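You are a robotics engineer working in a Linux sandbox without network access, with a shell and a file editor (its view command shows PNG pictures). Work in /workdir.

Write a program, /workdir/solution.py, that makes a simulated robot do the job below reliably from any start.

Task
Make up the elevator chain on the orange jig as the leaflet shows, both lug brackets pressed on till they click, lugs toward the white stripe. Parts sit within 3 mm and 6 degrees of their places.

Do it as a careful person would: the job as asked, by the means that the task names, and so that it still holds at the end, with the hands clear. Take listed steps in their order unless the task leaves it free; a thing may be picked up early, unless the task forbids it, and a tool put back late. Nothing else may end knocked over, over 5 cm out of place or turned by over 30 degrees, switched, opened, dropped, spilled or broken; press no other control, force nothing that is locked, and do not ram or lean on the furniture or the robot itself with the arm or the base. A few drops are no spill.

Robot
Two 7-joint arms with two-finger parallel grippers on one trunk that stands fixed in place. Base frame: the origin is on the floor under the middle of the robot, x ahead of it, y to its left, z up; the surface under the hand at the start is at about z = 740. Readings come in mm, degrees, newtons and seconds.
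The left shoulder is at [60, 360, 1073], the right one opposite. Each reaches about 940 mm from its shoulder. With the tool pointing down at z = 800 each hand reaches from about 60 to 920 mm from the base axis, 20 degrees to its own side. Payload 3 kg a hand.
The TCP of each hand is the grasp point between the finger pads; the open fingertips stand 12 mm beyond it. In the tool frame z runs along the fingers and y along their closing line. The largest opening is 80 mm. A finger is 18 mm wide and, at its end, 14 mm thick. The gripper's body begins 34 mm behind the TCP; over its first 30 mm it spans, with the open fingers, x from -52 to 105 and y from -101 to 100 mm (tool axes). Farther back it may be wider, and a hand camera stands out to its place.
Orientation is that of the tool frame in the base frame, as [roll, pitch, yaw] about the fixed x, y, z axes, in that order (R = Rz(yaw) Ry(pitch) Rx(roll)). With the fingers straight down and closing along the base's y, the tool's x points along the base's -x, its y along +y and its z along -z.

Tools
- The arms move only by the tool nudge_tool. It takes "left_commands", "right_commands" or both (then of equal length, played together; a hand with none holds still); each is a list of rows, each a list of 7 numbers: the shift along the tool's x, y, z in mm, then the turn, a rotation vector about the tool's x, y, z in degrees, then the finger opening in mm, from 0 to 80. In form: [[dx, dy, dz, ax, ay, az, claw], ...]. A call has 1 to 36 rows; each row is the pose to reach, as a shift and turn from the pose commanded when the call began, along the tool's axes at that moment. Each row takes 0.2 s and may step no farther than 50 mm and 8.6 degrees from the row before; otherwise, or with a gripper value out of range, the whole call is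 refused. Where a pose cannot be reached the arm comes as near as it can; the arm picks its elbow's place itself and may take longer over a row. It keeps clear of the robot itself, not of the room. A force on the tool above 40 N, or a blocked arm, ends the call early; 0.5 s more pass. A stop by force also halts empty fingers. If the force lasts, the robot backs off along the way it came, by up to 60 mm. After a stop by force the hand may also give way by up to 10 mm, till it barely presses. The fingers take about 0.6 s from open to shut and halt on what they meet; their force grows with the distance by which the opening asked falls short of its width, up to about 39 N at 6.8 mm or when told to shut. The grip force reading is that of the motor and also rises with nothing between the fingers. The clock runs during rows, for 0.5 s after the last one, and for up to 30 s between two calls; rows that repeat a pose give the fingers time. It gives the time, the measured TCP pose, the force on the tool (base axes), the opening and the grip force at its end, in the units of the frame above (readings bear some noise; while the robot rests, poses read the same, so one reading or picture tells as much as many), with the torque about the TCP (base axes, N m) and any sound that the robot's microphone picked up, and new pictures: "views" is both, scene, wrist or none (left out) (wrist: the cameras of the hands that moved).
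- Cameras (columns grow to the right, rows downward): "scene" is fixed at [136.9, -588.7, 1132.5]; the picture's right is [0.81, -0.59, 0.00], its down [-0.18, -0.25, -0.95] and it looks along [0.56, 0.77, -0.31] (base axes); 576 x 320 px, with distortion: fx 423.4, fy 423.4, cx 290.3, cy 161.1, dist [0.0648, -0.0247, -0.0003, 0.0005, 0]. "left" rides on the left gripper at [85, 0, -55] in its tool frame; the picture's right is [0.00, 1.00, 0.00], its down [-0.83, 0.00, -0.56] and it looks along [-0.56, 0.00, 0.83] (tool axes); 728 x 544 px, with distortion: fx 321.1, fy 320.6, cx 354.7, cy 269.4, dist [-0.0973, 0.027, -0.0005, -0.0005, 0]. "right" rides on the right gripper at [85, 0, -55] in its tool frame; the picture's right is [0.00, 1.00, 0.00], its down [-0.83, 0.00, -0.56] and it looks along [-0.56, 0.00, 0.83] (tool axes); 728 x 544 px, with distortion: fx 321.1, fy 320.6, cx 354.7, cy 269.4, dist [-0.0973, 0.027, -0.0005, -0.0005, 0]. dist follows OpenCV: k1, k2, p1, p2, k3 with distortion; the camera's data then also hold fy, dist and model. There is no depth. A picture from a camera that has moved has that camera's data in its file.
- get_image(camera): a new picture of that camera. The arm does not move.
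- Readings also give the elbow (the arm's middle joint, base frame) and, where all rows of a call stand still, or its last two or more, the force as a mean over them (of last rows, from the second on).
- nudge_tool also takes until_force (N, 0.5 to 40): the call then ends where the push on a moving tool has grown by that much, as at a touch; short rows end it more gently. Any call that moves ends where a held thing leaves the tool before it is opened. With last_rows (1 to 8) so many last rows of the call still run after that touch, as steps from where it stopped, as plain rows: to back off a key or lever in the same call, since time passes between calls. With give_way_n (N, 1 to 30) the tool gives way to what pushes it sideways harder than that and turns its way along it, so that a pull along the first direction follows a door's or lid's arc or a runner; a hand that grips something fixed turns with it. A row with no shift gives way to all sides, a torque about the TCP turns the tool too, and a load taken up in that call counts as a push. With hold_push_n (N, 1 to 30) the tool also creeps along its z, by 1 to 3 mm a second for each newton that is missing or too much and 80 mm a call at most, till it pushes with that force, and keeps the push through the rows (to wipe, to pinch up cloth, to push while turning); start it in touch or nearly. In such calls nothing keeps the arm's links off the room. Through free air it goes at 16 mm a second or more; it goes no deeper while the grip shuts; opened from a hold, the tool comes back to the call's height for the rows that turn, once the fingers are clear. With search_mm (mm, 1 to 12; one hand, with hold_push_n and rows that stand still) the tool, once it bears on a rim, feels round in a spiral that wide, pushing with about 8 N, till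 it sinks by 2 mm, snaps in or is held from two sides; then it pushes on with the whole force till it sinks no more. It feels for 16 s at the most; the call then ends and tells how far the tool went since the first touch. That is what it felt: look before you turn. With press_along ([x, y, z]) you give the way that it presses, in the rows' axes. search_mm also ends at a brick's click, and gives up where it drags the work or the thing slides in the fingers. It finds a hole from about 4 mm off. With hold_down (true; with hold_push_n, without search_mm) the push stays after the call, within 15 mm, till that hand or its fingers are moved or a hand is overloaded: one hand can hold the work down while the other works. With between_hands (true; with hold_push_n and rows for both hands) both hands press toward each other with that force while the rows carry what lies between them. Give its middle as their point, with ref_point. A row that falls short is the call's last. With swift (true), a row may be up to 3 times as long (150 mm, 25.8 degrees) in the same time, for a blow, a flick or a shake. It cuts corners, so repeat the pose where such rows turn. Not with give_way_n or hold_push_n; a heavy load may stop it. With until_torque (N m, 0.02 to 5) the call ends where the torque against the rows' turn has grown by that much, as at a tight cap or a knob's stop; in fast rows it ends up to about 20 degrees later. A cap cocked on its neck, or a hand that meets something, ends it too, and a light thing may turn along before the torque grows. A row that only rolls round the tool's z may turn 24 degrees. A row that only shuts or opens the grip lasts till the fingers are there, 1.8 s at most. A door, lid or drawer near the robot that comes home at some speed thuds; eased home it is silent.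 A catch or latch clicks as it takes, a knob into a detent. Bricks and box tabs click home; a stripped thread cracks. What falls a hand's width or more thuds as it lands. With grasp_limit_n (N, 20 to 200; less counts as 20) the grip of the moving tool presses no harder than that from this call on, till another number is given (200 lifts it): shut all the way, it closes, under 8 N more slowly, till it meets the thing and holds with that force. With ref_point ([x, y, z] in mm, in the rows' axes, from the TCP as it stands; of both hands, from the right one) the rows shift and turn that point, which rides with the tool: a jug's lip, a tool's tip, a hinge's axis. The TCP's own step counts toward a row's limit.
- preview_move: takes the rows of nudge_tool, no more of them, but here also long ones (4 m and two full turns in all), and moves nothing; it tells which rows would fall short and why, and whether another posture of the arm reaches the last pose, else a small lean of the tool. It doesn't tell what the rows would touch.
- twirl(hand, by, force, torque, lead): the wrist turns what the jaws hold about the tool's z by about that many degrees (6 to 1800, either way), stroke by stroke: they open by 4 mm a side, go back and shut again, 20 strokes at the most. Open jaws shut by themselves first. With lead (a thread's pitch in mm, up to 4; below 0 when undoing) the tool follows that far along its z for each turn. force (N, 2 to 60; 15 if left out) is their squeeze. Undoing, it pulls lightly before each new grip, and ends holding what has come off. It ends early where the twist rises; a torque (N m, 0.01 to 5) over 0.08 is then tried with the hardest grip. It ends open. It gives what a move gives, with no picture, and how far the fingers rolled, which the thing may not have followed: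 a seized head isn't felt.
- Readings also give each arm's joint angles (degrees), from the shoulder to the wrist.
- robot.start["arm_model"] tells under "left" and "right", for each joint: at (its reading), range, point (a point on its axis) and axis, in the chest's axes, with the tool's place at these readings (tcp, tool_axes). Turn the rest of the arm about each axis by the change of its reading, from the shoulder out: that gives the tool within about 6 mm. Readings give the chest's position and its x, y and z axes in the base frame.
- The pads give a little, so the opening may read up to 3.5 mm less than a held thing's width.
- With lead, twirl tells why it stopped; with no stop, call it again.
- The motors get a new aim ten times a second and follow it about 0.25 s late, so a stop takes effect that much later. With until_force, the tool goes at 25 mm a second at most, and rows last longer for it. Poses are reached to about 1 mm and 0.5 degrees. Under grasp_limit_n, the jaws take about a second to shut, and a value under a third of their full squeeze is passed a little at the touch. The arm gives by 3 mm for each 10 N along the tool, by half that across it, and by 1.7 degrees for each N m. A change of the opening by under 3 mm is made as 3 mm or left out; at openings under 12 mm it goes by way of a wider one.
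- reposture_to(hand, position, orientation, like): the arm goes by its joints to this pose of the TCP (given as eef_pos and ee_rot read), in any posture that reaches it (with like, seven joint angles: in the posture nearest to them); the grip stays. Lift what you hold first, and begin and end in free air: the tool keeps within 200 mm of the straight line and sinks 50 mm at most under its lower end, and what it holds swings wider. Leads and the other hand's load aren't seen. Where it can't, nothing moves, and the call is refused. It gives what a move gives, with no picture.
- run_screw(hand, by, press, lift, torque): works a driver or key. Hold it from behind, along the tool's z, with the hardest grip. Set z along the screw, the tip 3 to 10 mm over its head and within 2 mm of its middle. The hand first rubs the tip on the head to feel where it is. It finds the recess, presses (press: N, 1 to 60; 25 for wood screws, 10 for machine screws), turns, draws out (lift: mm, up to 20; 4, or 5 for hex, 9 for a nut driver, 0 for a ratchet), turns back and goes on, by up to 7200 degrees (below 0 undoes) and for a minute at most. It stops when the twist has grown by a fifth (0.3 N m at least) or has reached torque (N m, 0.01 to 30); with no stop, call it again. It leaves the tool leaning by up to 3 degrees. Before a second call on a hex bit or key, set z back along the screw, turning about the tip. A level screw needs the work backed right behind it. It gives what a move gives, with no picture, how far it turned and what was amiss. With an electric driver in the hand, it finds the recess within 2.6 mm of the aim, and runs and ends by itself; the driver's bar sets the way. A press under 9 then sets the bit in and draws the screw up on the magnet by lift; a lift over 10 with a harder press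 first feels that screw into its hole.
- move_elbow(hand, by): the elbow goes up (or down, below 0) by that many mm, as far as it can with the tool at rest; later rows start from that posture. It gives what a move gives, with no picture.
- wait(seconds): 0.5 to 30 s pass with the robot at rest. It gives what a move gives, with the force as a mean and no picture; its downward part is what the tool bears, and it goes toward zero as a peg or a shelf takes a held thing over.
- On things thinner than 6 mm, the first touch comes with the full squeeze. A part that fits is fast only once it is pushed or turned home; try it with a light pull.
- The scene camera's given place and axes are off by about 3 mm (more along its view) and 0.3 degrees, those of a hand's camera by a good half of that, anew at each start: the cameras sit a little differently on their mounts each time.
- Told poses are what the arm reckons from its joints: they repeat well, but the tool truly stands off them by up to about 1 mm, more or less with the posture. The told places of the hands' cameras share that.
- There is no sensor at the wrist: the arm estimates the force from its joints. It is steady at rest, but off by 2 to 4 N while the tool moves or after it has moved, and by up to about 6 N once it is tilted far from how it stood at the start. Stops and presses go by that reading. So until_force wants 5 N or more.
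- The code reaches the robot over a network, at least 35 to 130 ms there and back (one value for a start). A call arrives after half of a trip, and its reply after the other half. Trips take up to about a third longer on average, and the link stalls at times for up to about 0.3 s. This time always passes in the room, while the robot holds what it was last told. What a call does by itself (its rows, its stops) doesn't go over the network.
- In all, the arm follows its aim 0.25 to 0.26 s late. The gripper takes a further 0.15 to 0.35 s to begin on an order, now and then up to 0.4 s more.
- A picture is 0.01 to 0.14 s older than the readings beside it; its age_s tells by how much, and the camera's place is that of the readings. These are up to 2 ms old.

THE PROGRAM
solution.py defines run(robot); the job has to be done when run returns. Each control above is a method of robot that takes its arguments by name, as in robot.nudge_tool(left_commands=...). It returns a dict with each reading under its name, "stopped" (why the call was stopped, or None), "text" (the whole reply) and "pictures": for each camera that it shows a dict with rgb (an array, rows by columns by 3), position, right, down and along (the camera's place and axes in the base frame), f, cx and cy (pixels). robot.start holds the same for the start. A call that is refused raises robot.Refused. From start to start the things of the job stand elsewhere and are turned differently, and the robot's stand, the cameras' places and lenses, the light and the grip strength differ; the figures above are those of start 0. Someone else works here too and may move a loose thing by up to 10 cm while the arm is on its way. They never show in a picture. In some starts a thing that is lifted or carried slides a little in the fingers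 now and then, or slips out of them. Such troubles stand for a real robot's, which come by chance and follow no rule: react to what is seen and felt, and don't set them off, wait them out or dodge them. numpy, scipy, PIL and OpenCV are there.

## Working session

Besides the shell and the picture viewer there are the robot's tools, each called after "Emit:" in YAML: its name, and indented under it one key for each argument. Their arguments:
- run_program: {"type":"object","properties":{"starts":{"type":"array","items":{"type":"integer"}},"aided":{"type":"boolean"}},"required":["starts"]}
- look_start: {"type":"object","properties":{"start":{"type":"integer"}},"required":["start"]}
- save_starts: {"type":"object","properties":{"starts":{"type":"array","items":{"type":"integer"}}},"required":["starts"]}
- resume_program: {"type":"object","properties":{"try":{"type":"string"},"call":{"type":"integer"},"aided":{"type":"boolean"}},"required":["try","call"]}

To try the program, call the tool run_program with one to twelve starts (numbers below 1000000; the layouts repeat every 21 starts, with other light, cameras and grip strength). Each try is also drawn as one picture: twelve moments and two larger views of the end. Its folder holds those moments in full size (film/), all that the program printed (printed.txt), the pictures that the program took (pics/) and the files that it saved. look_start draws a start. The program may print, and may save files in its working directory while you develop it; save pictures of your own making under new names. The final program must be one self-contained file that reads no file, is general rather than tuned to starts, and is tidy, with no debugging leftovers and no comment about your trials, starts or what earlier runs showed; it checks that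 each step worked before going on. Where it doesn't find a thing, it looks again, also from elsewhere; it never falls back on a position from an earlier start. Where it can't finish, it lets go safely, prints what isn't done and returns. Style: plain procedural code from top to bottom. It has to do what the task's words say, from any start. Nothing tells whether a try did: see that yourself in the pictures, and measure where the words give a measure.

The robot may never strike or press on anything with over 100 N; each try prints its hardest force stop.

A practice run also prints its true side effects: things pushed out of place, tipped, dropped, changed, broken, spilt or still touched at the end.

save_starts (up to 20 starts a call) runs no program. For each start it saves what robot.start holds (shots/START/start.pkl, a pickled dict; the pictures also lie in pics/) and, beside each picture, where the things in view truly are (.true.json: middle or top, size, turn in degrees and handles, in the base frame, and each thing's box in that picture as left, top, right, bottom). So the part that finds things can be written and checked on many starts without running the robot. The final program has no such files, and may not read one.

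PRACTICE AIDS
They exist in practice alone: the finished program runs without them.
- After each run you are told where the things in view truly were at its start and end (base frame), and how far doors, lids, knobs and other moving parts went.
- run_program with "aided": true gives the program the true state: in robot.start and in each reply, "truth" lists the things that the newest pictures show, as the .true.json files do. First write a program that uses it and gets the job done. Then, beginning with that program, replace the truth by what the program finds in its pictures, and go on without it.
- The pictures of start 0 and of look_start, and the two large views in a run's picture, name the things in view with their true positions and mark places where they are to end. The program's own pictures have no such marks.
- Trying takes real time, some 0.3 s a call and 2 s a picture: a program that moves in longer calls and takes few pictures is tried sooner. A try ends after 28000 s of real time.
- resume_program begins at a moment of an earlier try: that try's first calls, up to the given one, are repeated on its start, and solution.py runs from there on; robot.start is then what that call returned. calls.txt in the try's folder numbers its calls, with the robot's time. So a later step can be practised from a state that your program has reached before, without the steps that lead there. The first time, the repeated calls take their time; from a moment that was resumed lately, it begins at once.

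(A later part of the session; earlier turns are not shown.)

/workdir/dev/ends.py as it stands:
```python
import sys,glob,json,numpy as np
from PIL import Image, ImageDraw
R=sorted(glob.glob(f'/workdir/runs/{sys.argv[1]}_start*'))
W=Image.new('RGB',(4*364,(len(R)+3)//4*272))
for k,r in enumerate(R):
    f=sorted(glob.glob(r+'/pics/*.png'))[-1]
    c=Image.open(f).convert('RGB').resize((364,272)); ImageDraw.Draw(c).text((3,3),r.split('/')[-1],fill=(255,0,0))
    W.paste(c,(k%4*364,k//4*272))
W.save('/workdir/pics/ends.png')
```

View /workdir/pics/ends.png

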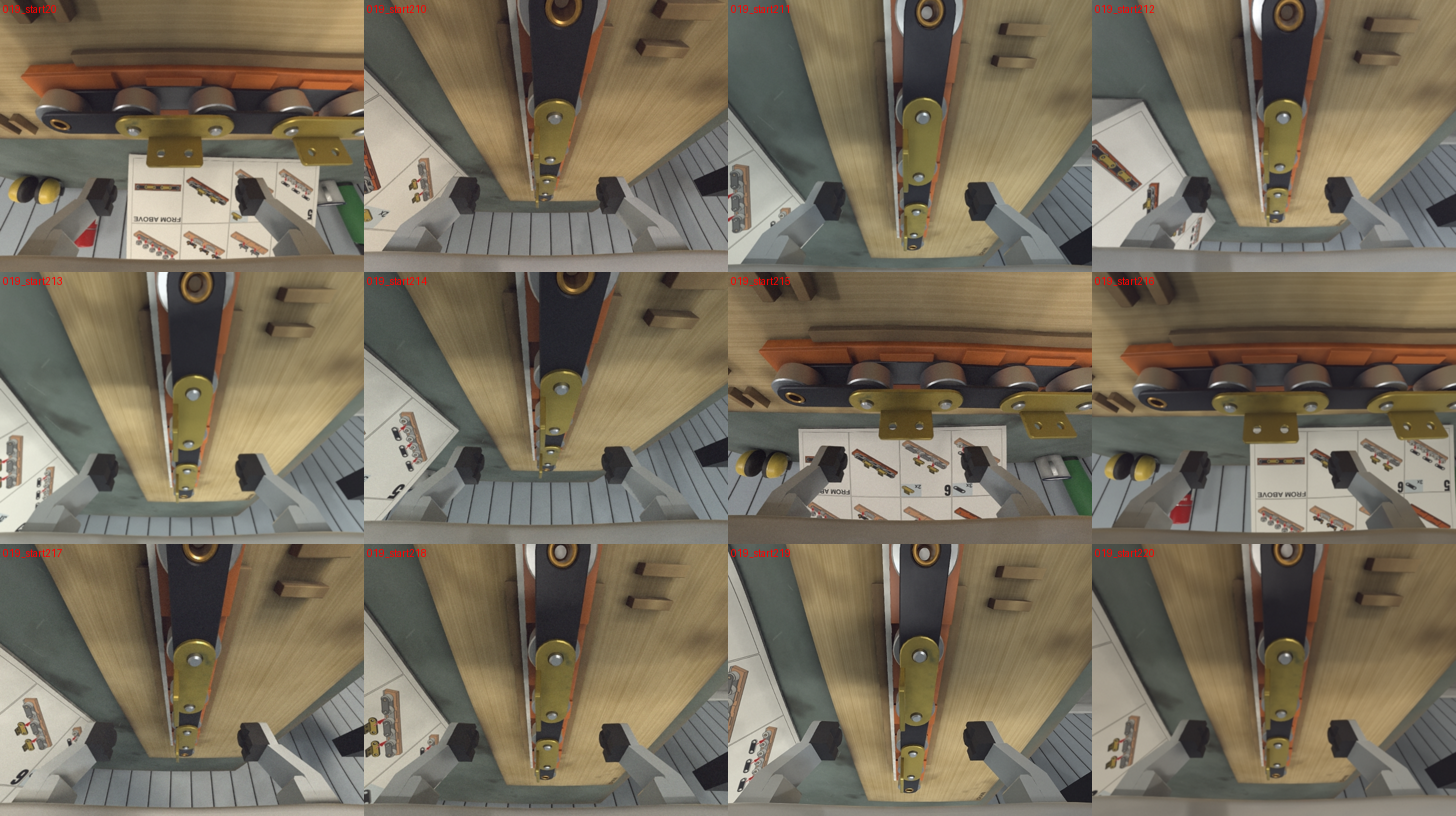

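Emit:
run_program:
  starts: [221,222,223,224,225,226,227,228,229,5003,77777,654321]

```text
start 221: the program ran to its end; ended at 878 s after 496 calls; force stops 0; side effects: none; picture: runs/020_start221/film.png
truly, at the start (base frame, mm): pin link middle [825.0, 410.0, 773.0], turned -90.0 degrees; pin link middle [763.0, 410.0, 773.0], turned -90.0 degrees; bush link middle [813.0, 512.0, 764.0], turned 154.0 degrees; inner sidebar middle [704.0, -130.0, 768.0], turned -90.0 degrees; bush link middle [890.0, 296.0, 764.0], turned -52.0 degrees; inner sidebar middle [648.0, -130.0, 768.0], turned -90.0 degrees; bush link middle [690.0, 280.0, 768.0], turned -90.0 degrees; inner sidebar middle [690.0, 0.0, 768.0], turned -90.0 degrees; chain roller middle [588.0, 378.0, 763.0], turned 169.0 degrees; chain roller middle [621.0, 29.0, 763.0], turned 179.0 degrees; chain roller middle [544.0, 285.0, 749.0], turned 50.0 degrees; chain roller middle [885.0, 120.0, 758.0], turned 9.0 degrees; chain roller middle [557.0, 105.0, 760.0], turned 110.0 degrees; chain roller middle [839.0, -218.0, 763.0], turned 69.0 degrees; lug bracket middle [825.0, -130.0, 781.0], turned -90.0 degrees; lug bracket middle [763.0, -130.0, 781.0], turned -90.0 degrees
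truly, at the end (base frame, mm): pin link middle [770.0, 203.0, 785.0], turned -90.0 degrees; pin link middle [770.0, 76.0, 785.0], turned -90.0 degrees; bush link middle [770.0, 266.0, 784.0], turned 90.0 degrees; inner sidebar middle [771.0, 139.0, 795.0], turned -90.0 degrees; bush link middle [770.0, 139.0, 784.0], turned -91.0 degrees; inner sidebar middle [770.0, 12.0, 795.0], turned -90.0 degrees; bush link middle [770.0, 13.0, 784.0], turned -90.0 degrees; inner sidebar middle [770.0, 267.0, 795.0], turned -90.0 degrees; chain roller middle [770.0, 298.0, 783.0], turned -69.0 degrees; chain roller middle [770.0, 44.0, 783.0], turned -132.0 degrees; chain roller middle [770.0, 235.0, 783.0], turned -111.0 degrees; chain roller middle [770.0, 107.0, 783.0], turned 124.0 degrees; chain roller middle [771.0, 171.0, 783.0], turned -142.0 degrees; chain roller middle [769.0, -19.0, 783.0], turned 100.0 degrees; lug bracket middle [770.0, 76.0, 813.0], turned -90.0 degrees; lug bracket middle [770.0, 203.0, 813.0], turned -90.0 degrees
Looking again, as a bush link is not where it was seen.
Looking again, as a sidebar slipped out of the fingers.
The chain is made up.

start 222: the program ran to its end; ended at 1425 s after 709 calls; force stops 0; side effects: none; picture: runs/020_start222/film.png
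truly, at the start (base frame, mm): pin link middle [852.0, 276.0, 773.0], turned -127.0 degrees; pin link middle [891.0, 105.0, 768.0], turned 113.0 degrees; bush link middle [640.0, 387.0, 768.0], turned -1.0 degrees; inner sidebar middle [704.0, -230.0, 768.0], turned -90.0 degrees; bush link middle [544.0, 229.0, 754.0], turned -92.0 degrees; inner sidebar middle [648.0, -230.0, 768.0], turned -90.0 degrees; bush link middle [546.0, 26.0, 754.0], turned 92.0 degrees; inner sidebar middle [690.0, -100.0, 768.0], turned -90.0 degrees; chain roller middle [573.0, 326.0, 763.0], turned 164.0 degrees; chain roller middle [686.0, 193.0, 763.0], turned 149.0 degrees; chain roller middle [857.0, -37.0, 763.0], turned 64.0 degrees; chain roller middle [546.0, -97.0, 756.0], turned 2.0 degrees; chain roller middle [556.0, -160.0, 759.0], turned 17.0 degrees; chain roller middle [755.0, -332.0, 758.0], turned 28.0 degrees; lug bracket middle [825.0, -230.0, 781.0], turned -90.0 degrees; lug bracket middle [763.0, -230.0, 781.0], turned -90.0 degrees
truly, at the end (base frame, mm): pin link middle [770.0, 102.0, 785.0], turned -89.0 degrees; pin link middle [769.0, -25.0, 785.0], turned 89.0 degrees; bush link middle [769.0, 166.0, 784.0], turned -90.0 degrees; inner sidebar middle [770.0, 39.0, 795.0], turned -90.0 degrees; bush link middle [770.0, 39.0, 784.0], turned 90.0 degrees; inner sidebar middle [769.0, -88.0, 795.0], turned -89.0 degrees; bush link middle [769.0, -88.0, 784.0], turned 91.0 degrees; inner sidebar middle [769.0, 166.0, 795.0], turned -90.0 degrees; chain roller middle [769.0, 198.0, 783.0], turned -77.0 degrees; chain roller middle [769.0, 134.0, 783.0], turned -95.0 degrees; chain roller middle [771.0, 71.0, 783.0], turned 50.0 degrees; chain roller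 middle [770.0, 7.0, 783.0], turned -148.0 degrees; chain roller middle [768.0, -56.0, 783.0], turned 162.0 degrees; chain roller middle [770.0, -120.0, 783.0], turned 107.0 degrees; lug bracket middle [770.0, 102.0, 813.0], turned -89.0 degrees; lug bracket middle [769.0, -25.0, 813.0], turned -91.0 degrees
Looking again, as a roller is not where it was seen.
Looking again, as a sidebar slipped out of the fingers.
Looking again, as the fingers did not get round a sidebar.
Looking again, as a sidebar slipped out of the fingers.
Looking again, as a sidebar lies where no hand can take it.
Looking again, as a sidebar does not lie level on the board.
Looking again, as a sidebar does not lie level on the board.
Looking again, as a sidebar lies where no hand can take it.
The chain is made up.

start 223: the program ran to its end; ended at 775 s after 447 calls; force stops 0; side effects: none; picture: runs/020_start223/film.png
truly, at the start (base frame, mm): pin link middle [854.0, 266.0, 773.0], turned -138.0 degrees; pin link middle [844.0, 373.0, 773.0], turned 3.0 degrees; bush link middle [704.0, 310.0, 768.0], turned -90.0 degrees; inner sidebar middle [704.0, -230.0, 768.0], turned -90.0 degrees; bush link middle [637.0, 414.0, 760.0], turned 0.0 degrees; inner sidebar middle [648.0, -230.0, 768.0], turned -90.0 degrees; bush link middle [690.0, 180.0, 768.0], turned -90.0 degrees; inner sidebar middle [690.0, -100.0, 768.0], turned -90.0 degrees; chain roller middle [620.0, 215.0, 763.0], turned -90.0 degrees; chain roller middle [547.0, 290.0, 756.0], turned 62.0 degrees; chain roller middle [550.0, 152.0, 757.0], turned -130.0 degrees; chain roller middle [863.0, -14.0, 763.0], turned 166.0 degrees; chain roller middle [545.0, 19.0, 756.0], turned 2.0 degrees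; chain roller middle [594.0, -270.0, 763.0], turned -69.0 degrees; lug bracket middle [825.0, -230.0, 781.0], turned -90.0 degrees; lug bracket middle [763.0, -230.0, 781.0], turned -90.0 degrees
truly, at the end (base frame, mm): pin link middle [769.0, -24.0, 785.0], turned -90.0 degrees; pin link middle [770.0, 103.0, 785.0], turned 90.0 degrees; bush link middle [769.0, 39.0, 784.0], turned -91.0 degrees; inner sidebar middle [769.0, 39.0, 795.0], turned -91.0 degrees; bush link middle [770.0, 166.0, 784.0], turned -90.0 degrees; inner sidebar middle [770.0, -88.0, 795.0], turned -89.0 degrees; bush link middle [770.0, -88.0, 784.0], turned -89.0 degrees; inner sidebar middle [770.0, 166.0, 795.0], turned -90.0 degrees; chain roller middle [770.0, 134.0, 783.0], turned 101.0 degrees; chain roller middle [770.0, 197.0, 783.0], turned -91.0 degrees; chain roller middle [770.0, 71.0, 783.0], turned 74.0 degrees; chain roller middle [769.0, -56.0, 783.0], turned 2.0 degrees; chain roller middle [769.0, 8.0, 783.0], turned 152.0 degrees; chain roller middle [771.0, -119.0, 783.0], turned 51.0 degrees; lug bracket middle [770.0, 103.0, 813.0], turned -91.0 degrees; lug bracket middle [769.0, -24.0, 813.0], turned -90.0 degrees
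The chain is made up.

start 224: the program ran to its end; ended at 809 s after 440 calls; force stops 0; side effects: none; picture: runs/020_start224/film.png
truly, at the start (base frame, mm): pin link middle [855.0, 305.0, 773.0], turned 6.0 degrees; pin link middle [578.0, 188.0, 773.0], turned 109.0 degrees; bush link middle [712.0, 356.0, 766.0], turned -82.0 degrees; inner sidebar middle [704.0, -280.0, 768.0], turned -90.0 degrees; bush link middle [594.0, 319.0, 768.0], turned 96.0 degrees; inner sidebar middle [648.0, -280.0, 768.0], turned -90.0 degrees; bush link middle [545.0, -13.0, 762.0], turned 110.0 degrees; inner sidebar middle [690.0, -150.0, 768.0], turned -90.0 degrees; chain roller middle [647.0, 139.0, 763.0], turned -103.0 degrees; chain roller middle [849.0, 183.0, 763.0], turned 98.0 degrees; chain roller middle [862.0, -27.0, 763.0], turned -157.0 degrees; chain roller middle [578.0, -192.0, 763.0], turned -8.0 degrees; chain roller middle [620.0, -115.0, 763.0], turned -90.0 degrees; chain roller middle [838.0, -156.0, 763.0], turned -120.0 degrees; lug bracket middle [825.0, -280.0, 781.0], turned -90.0 degrees; lug bracket middle [763.0, -280.0, 781.0], turned -90.0 degrees
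truly, at the end (base frame, mm): pin link middle [770.0, 53.0, 785.0], turned -89.0 degrees; pin link middle [770.0, -73.0, 785.0], turned 90.0 degrees; bush link middle [770.0, 116.0, 784.0], turned -90.0 degrees; inner sidebar middle [770.0, -137.0, 795.0], turned -91.0 degrees; bush link middle [770.0, -10.0, 784.0], turned -90.0 degrees; inner sidebar middle [770.0, -10.0, 795.0], turned -90.0 degrees; bush link middle [770.0, -137.0, 784.0], turned 89.0 degrees; inner sidebar middle [770.0, 117.0, 795.0], turned -90.0 degrees; chain roller middle [770.0, 84.0, 783.0], turned 104.0 degrees; chain roller middle [770.0, 148.0, 783.0], turned 139.0 degrees; chain roller middle [771.0, 21.0, 783.0], turned 158.0 degrees; chain roller middle [770.0, -169.0, 783.0], turned -161.0 degrees; chain roller middle [770.0, -42.0, 783.0], turned 143.0 degrees; chain roller middle [771.0, -105.0, 783.0], turned -15.0 degrees; lug bracket middle [770.0, 53.0, 813.0], turned -90.0 degrees; lug bracket middle [770.0, -73.0, 813.0], turned -90.0 degrees
Looking again, as a roller slipped out of the fingers.
Looking again, as a roller does not sit on its seat.
The chain is made up.

start 225: the program ran to its end; ended at 828 s after 460 calls; force stops 0; side effects: none; picture: runs/020_start225/film.png
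truly, at the start (base frame, mm): pin link middle [846.0, 486.0, 773.0], turned 99.0 degrees; pin link middle [763.0, 410.0, 773.0], turned -90.0 degrees; bush link middle [582.0, 386.0, 768.0], turned 59.0 degrees; inner sidebar middle [704.0, -130.0, 768.0], turned -90.0 degrees; bush link middle [828.0, 254.0, 768.0], turned 90.0 degrees; inner sidebar middle [648.0, -130.0, 768.0], turned -90.0 degrees; bush link middle [657.0, 492.0, 768.0], turned -11.0 degrees; inner sidebar middle [690.0, 0.0, 768.0], turned -90.0 degrees; chain roller middle [895.0, 235.0, 749.0], turned -110.0 degrees; chain roller middle [592.0, 264.0, 763.0], turned -123.0 degrees; chain roller middle [850.0, 400.0, 763.0], turned -78.0 degrees; chain roller middle [886.0, 107.0, 758.0], turned -16.0 degrees; chain roller middle [544.0, 186.0, 749.0], turned 174.0 degrees; chain roller middle [572.0, -60.0, 763.0], turned -60.0 degrees; lug bracket middle [825.0, -130.0, 781.0], turned -90.0 degrees; lug bracket middle [763.0, -130.0, 781.0], turned -90.0 degrees
truly, at the end (base frame, mm): pin link middle [770.0, 204.0, 785.0], turned 90.0 degrees; pin link middle [770.0, 77.0, 785.0], turned -91.0 degrees; bush link middle [770.0, 140.0, 784.0], turned -90.0 degrees; inner sidebar middle [770.0, 141.0, 795.0], turned -90.0 degrees; bush link middle [770.0, 13.0, 784.0], turned 91.0 degrees; inner sidebar middle [770.0, 13.0, 795.0], turned -89.0 degrees; bush link middle [770.0, 267.0, 784.0], turned -90.0 degrees; inner sidebar middle [770.0, 267.0, 795.0], turned -90.0 degrees; chain roller middle [770.0, 172.0, 783.0], turned -48.0 degrees; chain roller middle [770.0, 235.0, 783.0], turned 0.0 degrees; chain roller middle [770.0, 298.0, 783.0], turned -17.0 degrees; chain roller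 middle [770.0, 45.0, 783.0], turned 19.0 degrees; chain roller middle [771.0, 109.0, 783.0], turned 11.0 degrees; chain roller middle [770.0, -19.0, 783.0], turned 14.0 degrees; lug bracket middle [770.0, 204.0, 813.0], turned -90.0 degrees; lug bracket middle [770.0, 77.0, 813.0], turned -91.0 degrees
Looking again, as a roller is not where it was seen.
The chain is made up.

start 226: the program ran to its end; ended at 803 s after 441 calls; force stops 0; side effects: none; picture: runs/020_start226/film.png
truly, at the start (base frame, mm): pin link middle [576.0, 233.0, 773.0], turned -50.0 degrees; pin link middle [871.0, 297.0, 773.0], turned 92.0 degrees; bush link middle [704.0, 210.0, 768.0], turned -90.0 degrees; inner sidebar middle [704.0, -330.0, 768.0], turned -90.0 degrees; bush link middle [715.0, 314.0, 763.0], turned -154.0 degrees; inner sidebar middle [648.0, -330.0, 768.0], turned -90.0 degrees; bush link middle [859.0, -75.0, 768.0], turned -109.0 degrees; inner sidebar middle [690.0, -200.0, 768.0], turned -90.0 degrees; chain roller middle [542.0, 128.0, 749.0], turned -173.0 degrees; chain roller middle [620.0, 45.0, 763.0], turned -90.0 degrees; chain roller middle [545.0, -1.0, 749.0], turned 70.0 degrees; chain roller middle [636.0, 110.0, 763.0], turned 108.0 degrees; chain roller middle [557.0, -286.0, 759.0], turned -124.0 degrees; chain roller middle [555.0, -76.0, 758.0], turned -98.0 degrees; lug bracket middle [825.0, -330.0, 781.0], turned -90.0 degrees; lug bracket middle [763.0, -330.0, 781.0], turned -90.0 degrees
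truly, at the end (base frame, mm): pin link middle [770.0, -124.0, 785.0], turned -90.0 degrees; pin link middle [769.0, 3.0, 785.0], turned 90.0 degrees; bush link middle [769.0, -61.0, 784.0], turned 91.0 degrees; inner sidebar middle [770.0, -61.0, 795.0], turned -89.0 degrees; bush link middle [770.0, 66.0, 784.0], turned 89.0 degrees; inner sidebar middle [770.0, -187.0, 795.0], turned -90.0 degrees; bush link middle [770.0, -187.0, 784.0], turned -90.0 degrees; inner sidebar middle [770.0, 66.0, 795.0], turned -91.0 degrees; chain roller middle [770.0, 98.0, 783.0], turned 20.0 degrees; chain roller middle [769.0, -29.0, 783.0], turned 110.0 degrees; chain roller middle [770.0, -92.0, 783.0], turned -93.0 degrees; chain roller middle [769.0, 35.0, 783.0], turned -144.0 degrees; chain roller middle [770.0, -219.0, 783.0], turned -59.0 degrees; chain roller middle [771.0, -156.0, 783.0], turned -11.0 degrees; lug bracket middle [769.0, 3.0, 813.0], turned -90.0 degrees; lug bracket middle [770.0, -124.0, 813.0], turned -90.0 degrees
Looking again, as a bush link is not where it was seen.
The chain is made up.

start 227: the program ran to its end; ended at 906 s after 493 calls; force stops 0; side effects: none; picture: runs/020_start227/film.png
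truly, at the start (base frame, mm): pin link middle [850.0, 369.0, 773.0], turned 106.0 degrees; pin link middle [872.0, 170.0, 773.0], turned -19.0 degrees; bush link middle [546.0, 230.0, 754.0], turned -90.0 degrees; inner sidebar middle [704.0, -230.0, 768.0], turned -90.0 degrees; bush link middle [592.0, 372.0, 768.0], turned -90.0 degrees; inner sidebar middle [648.0, -230.0, 768.0], turned -90.0 degrees; bush link middle [856.0, 33.0, 768.0], turned -48.0 degrees; inner sidebar middle [690.0, -100.0, 768.0], turned -90.0 degrees; chain roller middle [615.0, 204.0, 763.0], turned -11.0 degrees; chain roller middle [620.0, 145.0, 763.0], turned -90.0 degrees; chain roller middle [555.0, 25.0, 758.0], turned 52.0 degrees; chain roller middle [597.0, -225.0, 763.0], turned 176.0 degrees; chain roller middle [545.0, 108.0, 756.0], turned 64.0 degrees; chain roller middle [638.0, -99.0, 763.0], turned 2.0 degrees; lug bracket middle [825.0, -230.0, 781.0], turned -90.0 degrees; lug bracket middle [763.0, -230.0, 781.0], turned -90.0 degrees
truly, at the end (base frame, mm): pin link middle [769.0, 103.0, 785.0], turned 91.0 degrees; pin link middle [769.0, -24.0, 785.0], turned -90.0 degrees; bush link middle [769.0, 39.0, 784.0], turned 90.0 degrees; inner sidebar middle [769.0, 40.0, 795.0], turned -90.0 degrees; bush link middle [769.0, 167.0, 784.0], turned -90.0 degrees; inner sidebar middle [770.0, -87.0, 795.0], turned -89.0 degrees; bush link middle [769.0, -87.0, 784.0], turned -89.0 degrees; inner sidebar middle [769.0, 167.0, 795.0], turned -90.0 degrees; chain roller middle [769.0, 198.0, 783.0], turned 103.0 degrees; chain roller middle [769.0, 135.0, 783.0], turned 37.0 degrees; chain roller middle [769.0, 7.0, 783.0], turned -90.0 degrees; chain roller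 middle [770.0, -119.0, 783.0], turned 14.0 degrees; chain roller middle [770.0, 71.0, 783.0], turned -77.0 degrees; chain roller middle [769.0, -55.0, 783.0], turned 89.0 degrees; lug bracket middle [769.0, -24.0, 813.0], turned -90.0 degrees; lug bracket middle [769.0, 103.0, 813.0], turned -89.0 degrees
Looking again, as a roller slipped out of the fingers.
Looking again, as a lug bracket is not where it was seen.
The chain is made up.

start 228: the program ran to its end; ended at 1140 s after 596 calls; force stops 0; side effects: none; picture: runs/020_start228/film.png
truly, at the start (base frame, mm): pin link middle [855.0, 231.0, 773.0], turned 44.0 degrees; pin link middle [870.0, 66.0, 773.0], turned -155.0 degrees; bush link middle [704.0, 210.0, 768.0], turned -90.0 degrees; inner sidebar middle [704.0, -330.0, 768.0], turned -90.0 degrees; bush link middle [682.0, 314.0, 762.0], turned 166.0 degrees; inner sidebar middle [648.0, -330.0, 768.0], turned -90.0 degrees; bush link middle [690.0, 80.0, 768.0], turned -90.0 degrees; inner sidebar middle [690.0, -200.0, 768.0], turned -90.0 degrees; chain roller middle [858.0, -40.0, 763.0], turned 113.0 degrees; chain roller middle [846.0, -162.0, 763.0], turned -10.0 degrees; chain roller middle [626.0, -187.0, 763.0], turned -162.0 degrees; chain roller middle [556.0, -336.0, 759.0], turned -92.0 degrees; chain roller middle [545.0, -227.0, 749.0], turned 6.0 degrees; chain roller middle [691.0, -417.0, 763.0], turned 11.0 degrees; lug bracket middle [825.0, -330.0, 781.0], turned -90.0 degrees; lug bracket middle [763.0, -330.0, 781.0], turned -90.0 degrees
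truly, at the end (base frame, mm): pin link middle [770.0, 3.0, 785.0], turned 89.0 degrees; pin link middle [770.0, -124.0, 785.0], turned 90.0 degrees; bush link middle [770.0, -187.0, 784.0], turned 90.0 degrees; inner sidebar middle [770.0, -187.0, 795.0], turned -90.0 degrees; bush link middle [770.0, 67.0, 784.0], turned 90.0 degrees; inner sidebar middle [770.0, -61.0, 795.0], turned -89.0 degrees; bush link middle [770.0, -61.0, 784.0], turned -89.0 degrees; inner sidebar middle [770.0, 67.0, 795.0], turned -90.0 degrees; chain roller middle [771.0, 99.0, 783.0], turned 114.0 degrees; chain roller middle [771.0, 35.0, 783.0], turned 6.0 degrees; chain roller middle [770.0, -30.0, 783.0], turned 61.0 degrees; chain roller middle [770.0, -156.0, 783.0], turned 151.0 degrees; chain roller middle [771.0, -93.0, 783.0], turned 125.0 degrees; chain roller middle [770.0, -219.0, 783.0], turned -151.0 degrees; lug bracket middle [770.0, -124.0, 813.0], turned -90.0 degrees; lug bracket middle [770.0, 3.0, 813.0], turned -91.0 degrees
Looking again, as a bush link slipped out of the fingers.
Looking again, as a bush link slipped out of the fingers.
Looking again, as a roller does not sit on its seat.
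Looking again, as a roller slipped out of the fingers.
Looking again, as a roller slipped out of the fingers.
Looking again, as a sidebar slipped out of the fingers.
The chain is made up.

start 229: the program ran to its end; ended at 773 s after 446 calls; force stops 0; side effects: none; picture: runs/020_start229/film.png
truly, at the start (base frame, mm): pin link middle [831.0, 335.0, 773.0], turned 101.0 degrees; pin link middle [557.0, 293.0, 772.0], turned -139.0 degrees; bush link middle [704.0, 310.0, 768.0], turned -90.0 degrees; inner sidebar middle [704.0, -230.0, 768.0], turned -90.0 degrees; bush link middle [652.0, 310.0, 768.0], turned -90.0 degrees; inner sidebar middle [648.0, -230.0, 768.0], turned -90.0 degrees; bush link middle [673.0, 162.0, 768.0], turned -3.0 degrees; inner sidebar middle [690.0, -100.0, 768.0], turned -90.0 degrees; chain roller middle [552.0, -78.0, 757.0], turned -159.0 degrees; chain roller middle [844.0, 169.0, 763.0], turned 96.0 degrees; chain roller middle [545.0, 98.0, 749.0], turned -29.0 degrees; chain roller middle [837.0, -97.0, 763.0], turned 3.0 degrees; chain roller middle [632.0, -129.0, 763.0], turned -18.0 degrees; chain roller middle [552.0, -164.0, 757.0], turned -121.0 degrees; lug bracket middle [825.0, -230.0, 781.0], turned -90.0 degrees; lug bracket middle [763.0, -230.0, 781.0], turned -90.0 degrees
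truly, at the end (base frame, mm): pin link middle [771.0, 104.0, 785.0], turned 90.0 degrees; pin link middle [770.0, -23.0, 785.0], turned 90.0 degrees; bush link middle [771.0, 167.0, 784.0], turned -90.0 degrees; inner sidebar middle [770.0, 40.0, 795.0], turned -91.0 degrees; bush link middle [770.0, 40.0, 784.0], turned -91.0 degrees; inner sidebar middle [770.0, -87.0, 795.0], turned -89.0 degrees; bush link middle [770.0, -87.0, 784.0], turned -89.0 degrees; inner sidebar middle [771.0, 168.0, 795.0], turned -90.0 degrees; chain roller middle [771.0, 72.0, 783.0], turned 60.0 degrees; chain roller middle [771.0, 199.0, 783.0], turned 176.0 degrees; chain roller middle [771.0, 136.0, 783.0], turned 167.0 degrees; chain roller middle [770.0, 9.0, 783.0], turned 56.0 degrees; chain roller middle [770.0, -55.0, 783.0], turned -137.0 degrees; chain roller middle [771.0, -119.0, 783.0], turned 40.0 degrees; lug bracket middle [771.0, 104.0, 813.0], turned -90.0 degrees; lug bracket middle [770.0, -23.0, 813.0], turned -90.0 degrees
The chain is made up.

start 5003: the program ran to its end; ended at 1047 s after 549 calls; force stops 0; side effects: none; picture: runs/020_start5003/film.png
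truly, at the start (base frame, mm): pin link middle [838.0, 455.0, 773.0], turned 120.0 degrees; pin link middle [763.0, 410.0, 773.0], turned -90.0 degrees; bush link middle [611.0, 313.0, 768.0], turned 14.0 degrees; inner sidebar middle [704.0, -130.0, 768.0], turned -90.0 degrees; bush link middle [868.0, 182.0, 768.0], turned -31.0 degrees; inner sidebar middle [648.0, -130.0, 768.0], turned -90.0 degrees; bush link middle [869.0, 265.0, 768.0], turned -23.0 degrees; inner sidebar middle [690.0, 0.0, 768.0], turned -90.0 degrees; chain roller middle [544.0, 231.0, 749.0], turned 126.0 degrees; chain roller middle [556.0, 21.0, 759.0], turned -79.0 degrees; chain roller middle [546.0, 100.0, 749.0], turned -45.0 degrees; chain roller middle [865.0, 75.0, 763.0], turned 170.0 degrees; chain roller middle [620.0, 35.0, 763.0], turned -90.0 degrees; chain roller middle [592.0, -97.0, 763.0], turned -59.0 degrees; lug bracket middle [825.0, -130.0, 781.0], turned -90.0 degrees; lug bracket middle [763.0, -130.0, 781.0], turned -90.0 degrees
truly, at the end (base frame, mm): pin link middle [770.0, 204.0, 785.0], turned 89.0 degrees; pin link middle [769.0, 76.0, 785.0], turned -90.0 degrees; bush link middle [771.0, 267.0, 784.0], turned -90.0 degrees; inner sidebar middle [770.0, 140.0, 795.0], turned -90.0 degrees; bush link middle [769.0, 13.0, 784.0], turned -90.0 degrees; inner sidebar middle [769.0, 13.0, 795.0], turned -90.0 degrees; bush link middle [769.0, 140.0, 784.0], turned 90.0 degrees; inner sidebar middle [771.0, 267.0, 795.0], turned -90.0 degrees; chain roller middle [771.0, 299.0, 783.0], turned -37.0 degrees; chain roller middle [769.0, 45.0, 783.0], turned 110.0 degrees; chain roller middle [771.0, 236.0, 783.0], turned 73.0 degrees; chain roller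 middle [770.0, 171.0, 783.0], turned -174.0 degrees; chain roller middle [769.0, 108.0, 783.0], turned 35.0 degrees; chain roller middle [769.0, -18.0, 783.0], turned 132.0 degrees; lug bracket middle [769.0, 76.0, 813.0], turned -90.0 degrees; lug bracket middle [770.0, 204.0, 813.0], turned -91.0 degrees
Looking again, as a pin link slipped out of the fingers.
Looking again, as a roller does not sit in the fingers as it should.
Looking again, as a roller slipped out of the fingers.
Looking again, as a lug bracket is not where it was seen.
The chain is made up.

start 77777: the program ran to its end; ended at 697 s after 396 calls; force stops 0; side effects: none; picture: runs/020_start77777/film.png
truly, at the start (base frame, mm): pin link middle [855.0, 305.0, 773.0], turned 6.0 degrees; pin link middle [578.0, 188.0, 773.0], turned 109.0 degrees; bush link middle [712.0, 357.0, 766.0], turned -82.0 degrees; inner sidebar middle [704.0, -280.0, 768.0], turned -90.0 degrees; bush link middle [594.0, 319.0, 768.0], turned 96.0 degrees; inner sidebar middle [648.0, -280.0, 768.0], turned -90.0 degrees; bush link middle [545.0, -12.0, 762.0], turned 110.0 degrees; inner sidebar middle [690.0, -150.0, 768.0], turned -90.0 degrees; chain roller middle [647.0, 139.0, 763.0], turned -102.0 degrees; chain roller middle [849.0, 183.0, 763.0], turned 98.0 degrees; chain roller middle [862.0, -27.0, 763.0], turned -157.0 degrees; chain roller middle [578.0, -192.0, 763.0], turned -8.0 degrees; chain roller middle [620.0, -115.0, 763.0], turned -90.0 degrees; chain roller middle [838.0, -156.0, 763.0], turned -120.0 degrees; lug bracket middle [825.0, -280.0, 781.0], turned -90.0 degrees; lug bracket middle [763.0, -280.0, 781.0], turned -90.0 degrees
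truly, at the end (base frame, mm): pin link middle [770.0, 53.0, 785.0], turned -89.0 degrees; pin link middle [770.0, -74.0, 785.0], turned 90.0 degrees; bush link middle [770.0, 117.0, 784.0], turned -90.0 degrees; inner sidebar middle [770.0, -138.0, 795.0], turned -90.0 degrees; bush link middle [771.0, -10.0, 784.0], turned 90.0 degrees; inner sidebar middle [771.0, -10.0, 795.0], turned -90.0 degrees; bush link middle [770.0, -137.0, 784.0], turned 90.0 degrees; inner sidebar middle [770.0, 117.0, 795.0], turned -90.0 degrees; chain roller middle [770.0, 85.0, 783.0], turned -119.0 degrees; chain roller middle [770.0, 148.0, 783.0], turned -4.0 degrees; chain roller middle [771.0, 21.0, 783.0], turned 157.0 degrees; chain roller middle [770.0, -169.0, 783.0], turned -175.0 degrees; chain roller middle [771.0, -42.0, 783.0], turned 129.0 degrees; chain roller middle [771.0, -106.0, 783.0], turned -29.0 degrees; lug bracket middle [770.0, 53.0, 813.0], turned -89.0 degrees; lug bracket middle [770.0, -74.0, 813.0], turned -90.0 degrees
The chain is made up.

start 654321: the program ran to its end; ended at 728 s after 428 calls; force stops 0; side effects: none; picture: runs/020_start654321/film.png
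truly, at the start (base frame, mm): pin link middle [890.0, 206.0, 769.0], turned -63.0 degrees; pin link middle [763.0, 310.0, 773.0], turned -90.0 degrees; bush link middle [874.0, 376.0, 768.0], turned 165.0 degrees; inner sidebar middle [704.0, -230.0, 768.0], turned -90.0 degrees; bush link middle [718.0, 415.0, 760.0], turned 180.0 degrees; inner sidebar middle [648.0, -230.0, 768.0], turned -90.0 degrees; bush link middle [659.0, 149.0, 768.0], turned 7.0 degrees; inner sidebar middle [690.0, -100.0, 768.0], turned -90.0 degrees; chain roller middle [620.0, 215.0, 763.0], turned -90.0 degrees; chain roller middle [554.0, 160.0, 758.0], turned 130.0 degrees; chain roller middle [554.0, 294.0, 758.0], turned -114.0 degrees; chain roller middle [620.0, 5.0, 763.0], turned -90.0 degrees; chain roller middle [555.0, -111.0, 758.0], turned 18.0 degrees; chain roller middle [842.0, 40.0, 763.0], turned 77.0 degrees; lug bracket middle [825.0, -230.0, 781.0], turned -90.0 degrees; lug bracket middle [763.0, -230.0, 781.0], turned -90.0 degrees
truly, at the end (base frame, mm): pin link middle [770.0, -24.0, 785.0], turned -91.0 degrees; pin link middle [770.0, 103.0, 785.0], turned -90.0 degrees; bush link middle [770.0, 40.0, 784.0], turned 90.0 degrees; inner sidebar middle [770.0, 40.0, 795.0], turned -90.0 degrees; bush link middle [770.0, 167.0, 784.0], turned -90.0 degrees; inner sidebar middle [770.0, -88.0, 795.0], turned -89.0 degrees; bush link middle [770.0, -87.0, 784.0], turned 91.0 degrees; inner sidebar middle [770.0, 167.0, 795.0], turned -90.0 degrees; chain roller middle [770.0, 136.0, 783.0], turned 26.0 degrees; chain roller middle [770.0, 72.0, 783.0], turned 0.0 degrees; chain roller middle [771.0, 199.0, 783.0], turned -179.0 degrees; chain roller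 middle [769.0, -56.0, 783.0], turned -28.0 degrees; chain roller middle [771.0, -119.0, 783.0], turned -45.0 degrees; chain roller middle [770.0, 8.0, 783.0], turned 91.0 degrees; lug bracket middle [770.0, 103.0, 813.0], turned -90.0 degrees; lug bracket middle [770.0, -24.0, 813.0], turned -91.0 degrees
The chain is made up.
```

```bash
cd /workdir && python3 dev/ends.py 020 && cat runs/019_*/printed.txt runs/020_*/printed.txt | sed -E 's/(pin link|bush link|roller|sidebar|lug bracket)/part/' | sort | uniq -c; echo tries with slips: $(grep -l slipped runs/019_*/printed.txt runs/020_*/printed.txt | wc -l); cmp solution.py runs/020_start222/solution.py && cmp solution.py runs/019_start20/solution.py && echo same; grep -n "#" solution.py | grep -v -- "-----"; grep -n -E "open\(|pickle|import " solution.py
```

```text
      3 Looking again, as a part does not lie level on the board.
      2 Looking again, as a part does not sit in the fingers as it should.
      2 Looking again, as a part does not sit on its seat.
     10 Looking again, as a part is not where it was seen.
      3 Looking again, as a part lies where no hand can take it.
     36 Looking again, as a part slipped out of the fingers.
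      1 Looking again, as the fingers did not get round a part.
     24 The chain is made up.
tries with slips: 14
same
15:# The parts' sizes.
29:# The robot.
98:# An edge sample is a row of: the bevel's centre (3), the normals of the two faces that
99:# meet there (3 + 3), the bevel's radius, and whether it also shows as a crease.
745:# A way to hold a part, in the part's frame: where (x, y), the width there, the turns of the hand,
746:# the heights of the fingertips over the part's underside, a cost, and the leans of the hand.
756:# Holds across the plate, anywhere along it, that only serve to bring a fallen part back to the board.
1060:GIVE = 0.6  # mm by which the hand stays behind its aim for each newton that it presses down
1108:        # The joints stick a little, so only half of what is missed counts as a lasting error.
1251:# The leaflet's steps: each kind of part, its places along the jig in half pitches,
1252:# the height of its underside there, and the height of what it has to get over.
7:from contextlib import suppress
8:from functools import cache
10:import cv2
11:import numpy as np
12:from scipy import ndimage
13:from scipy.spatial.transform import Rotation
```

View /workdir/pics/ends.png

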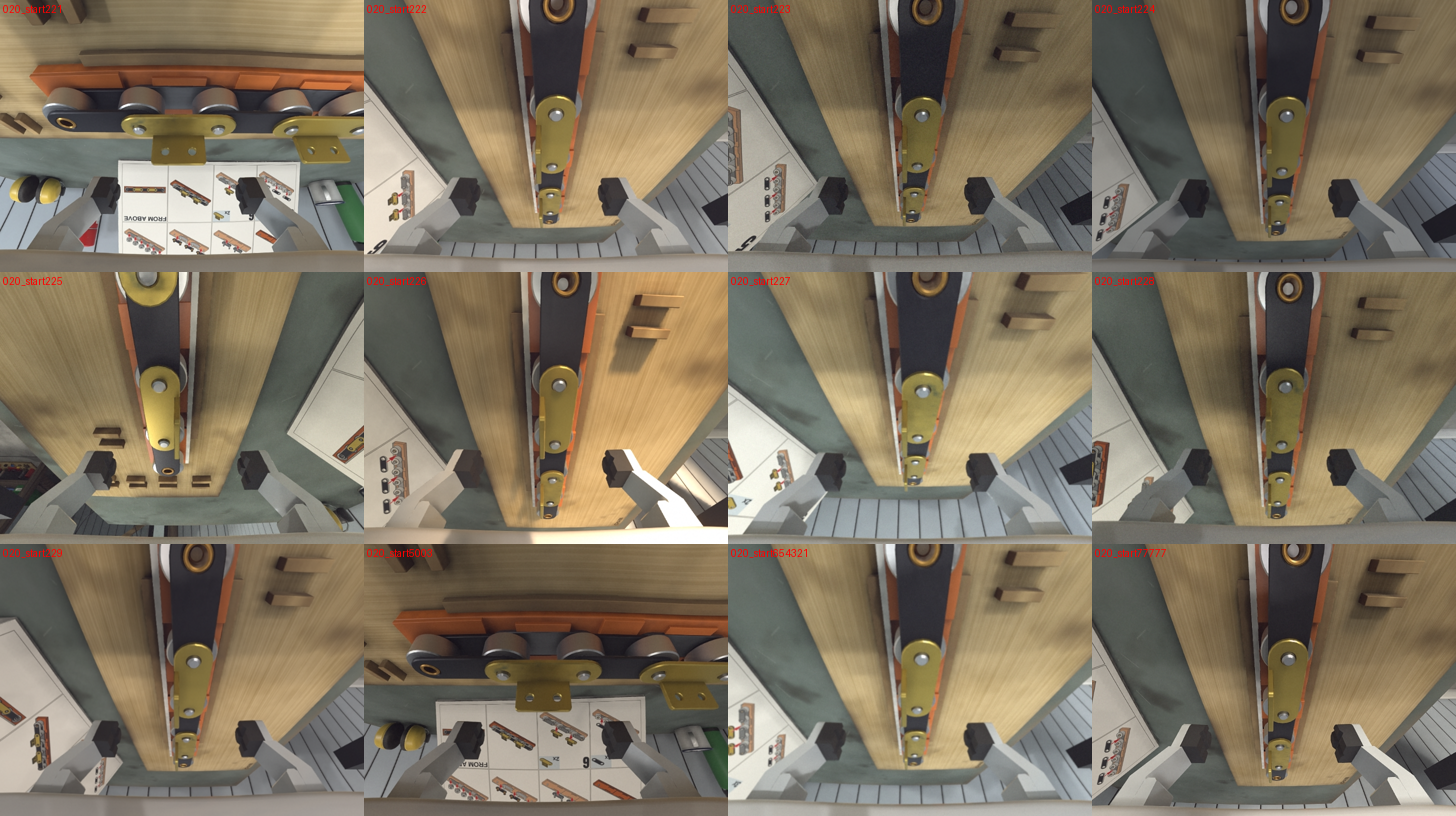

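View /workdir/runs/020_start222/film.png

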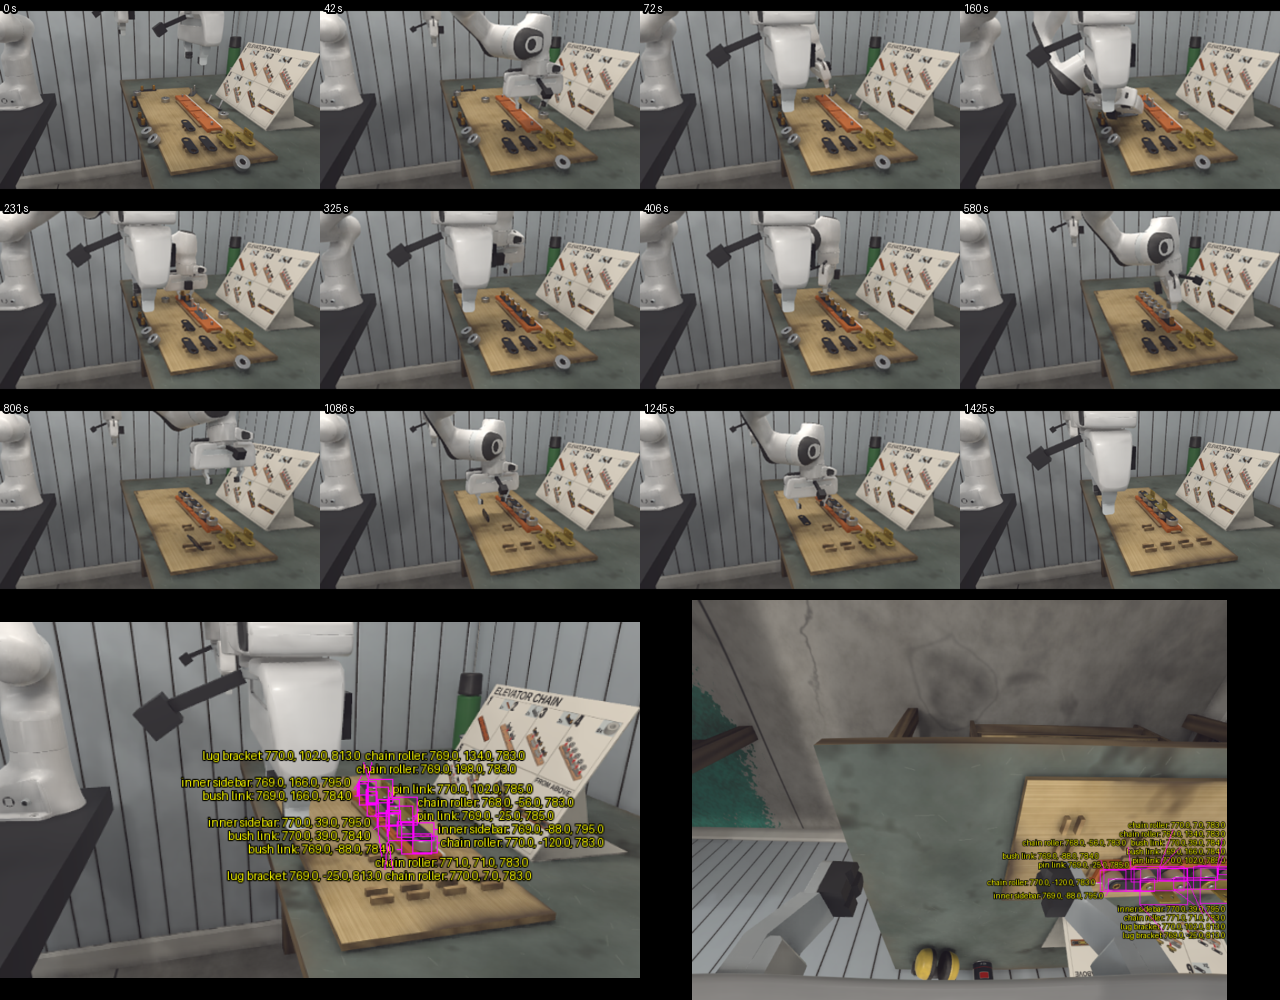

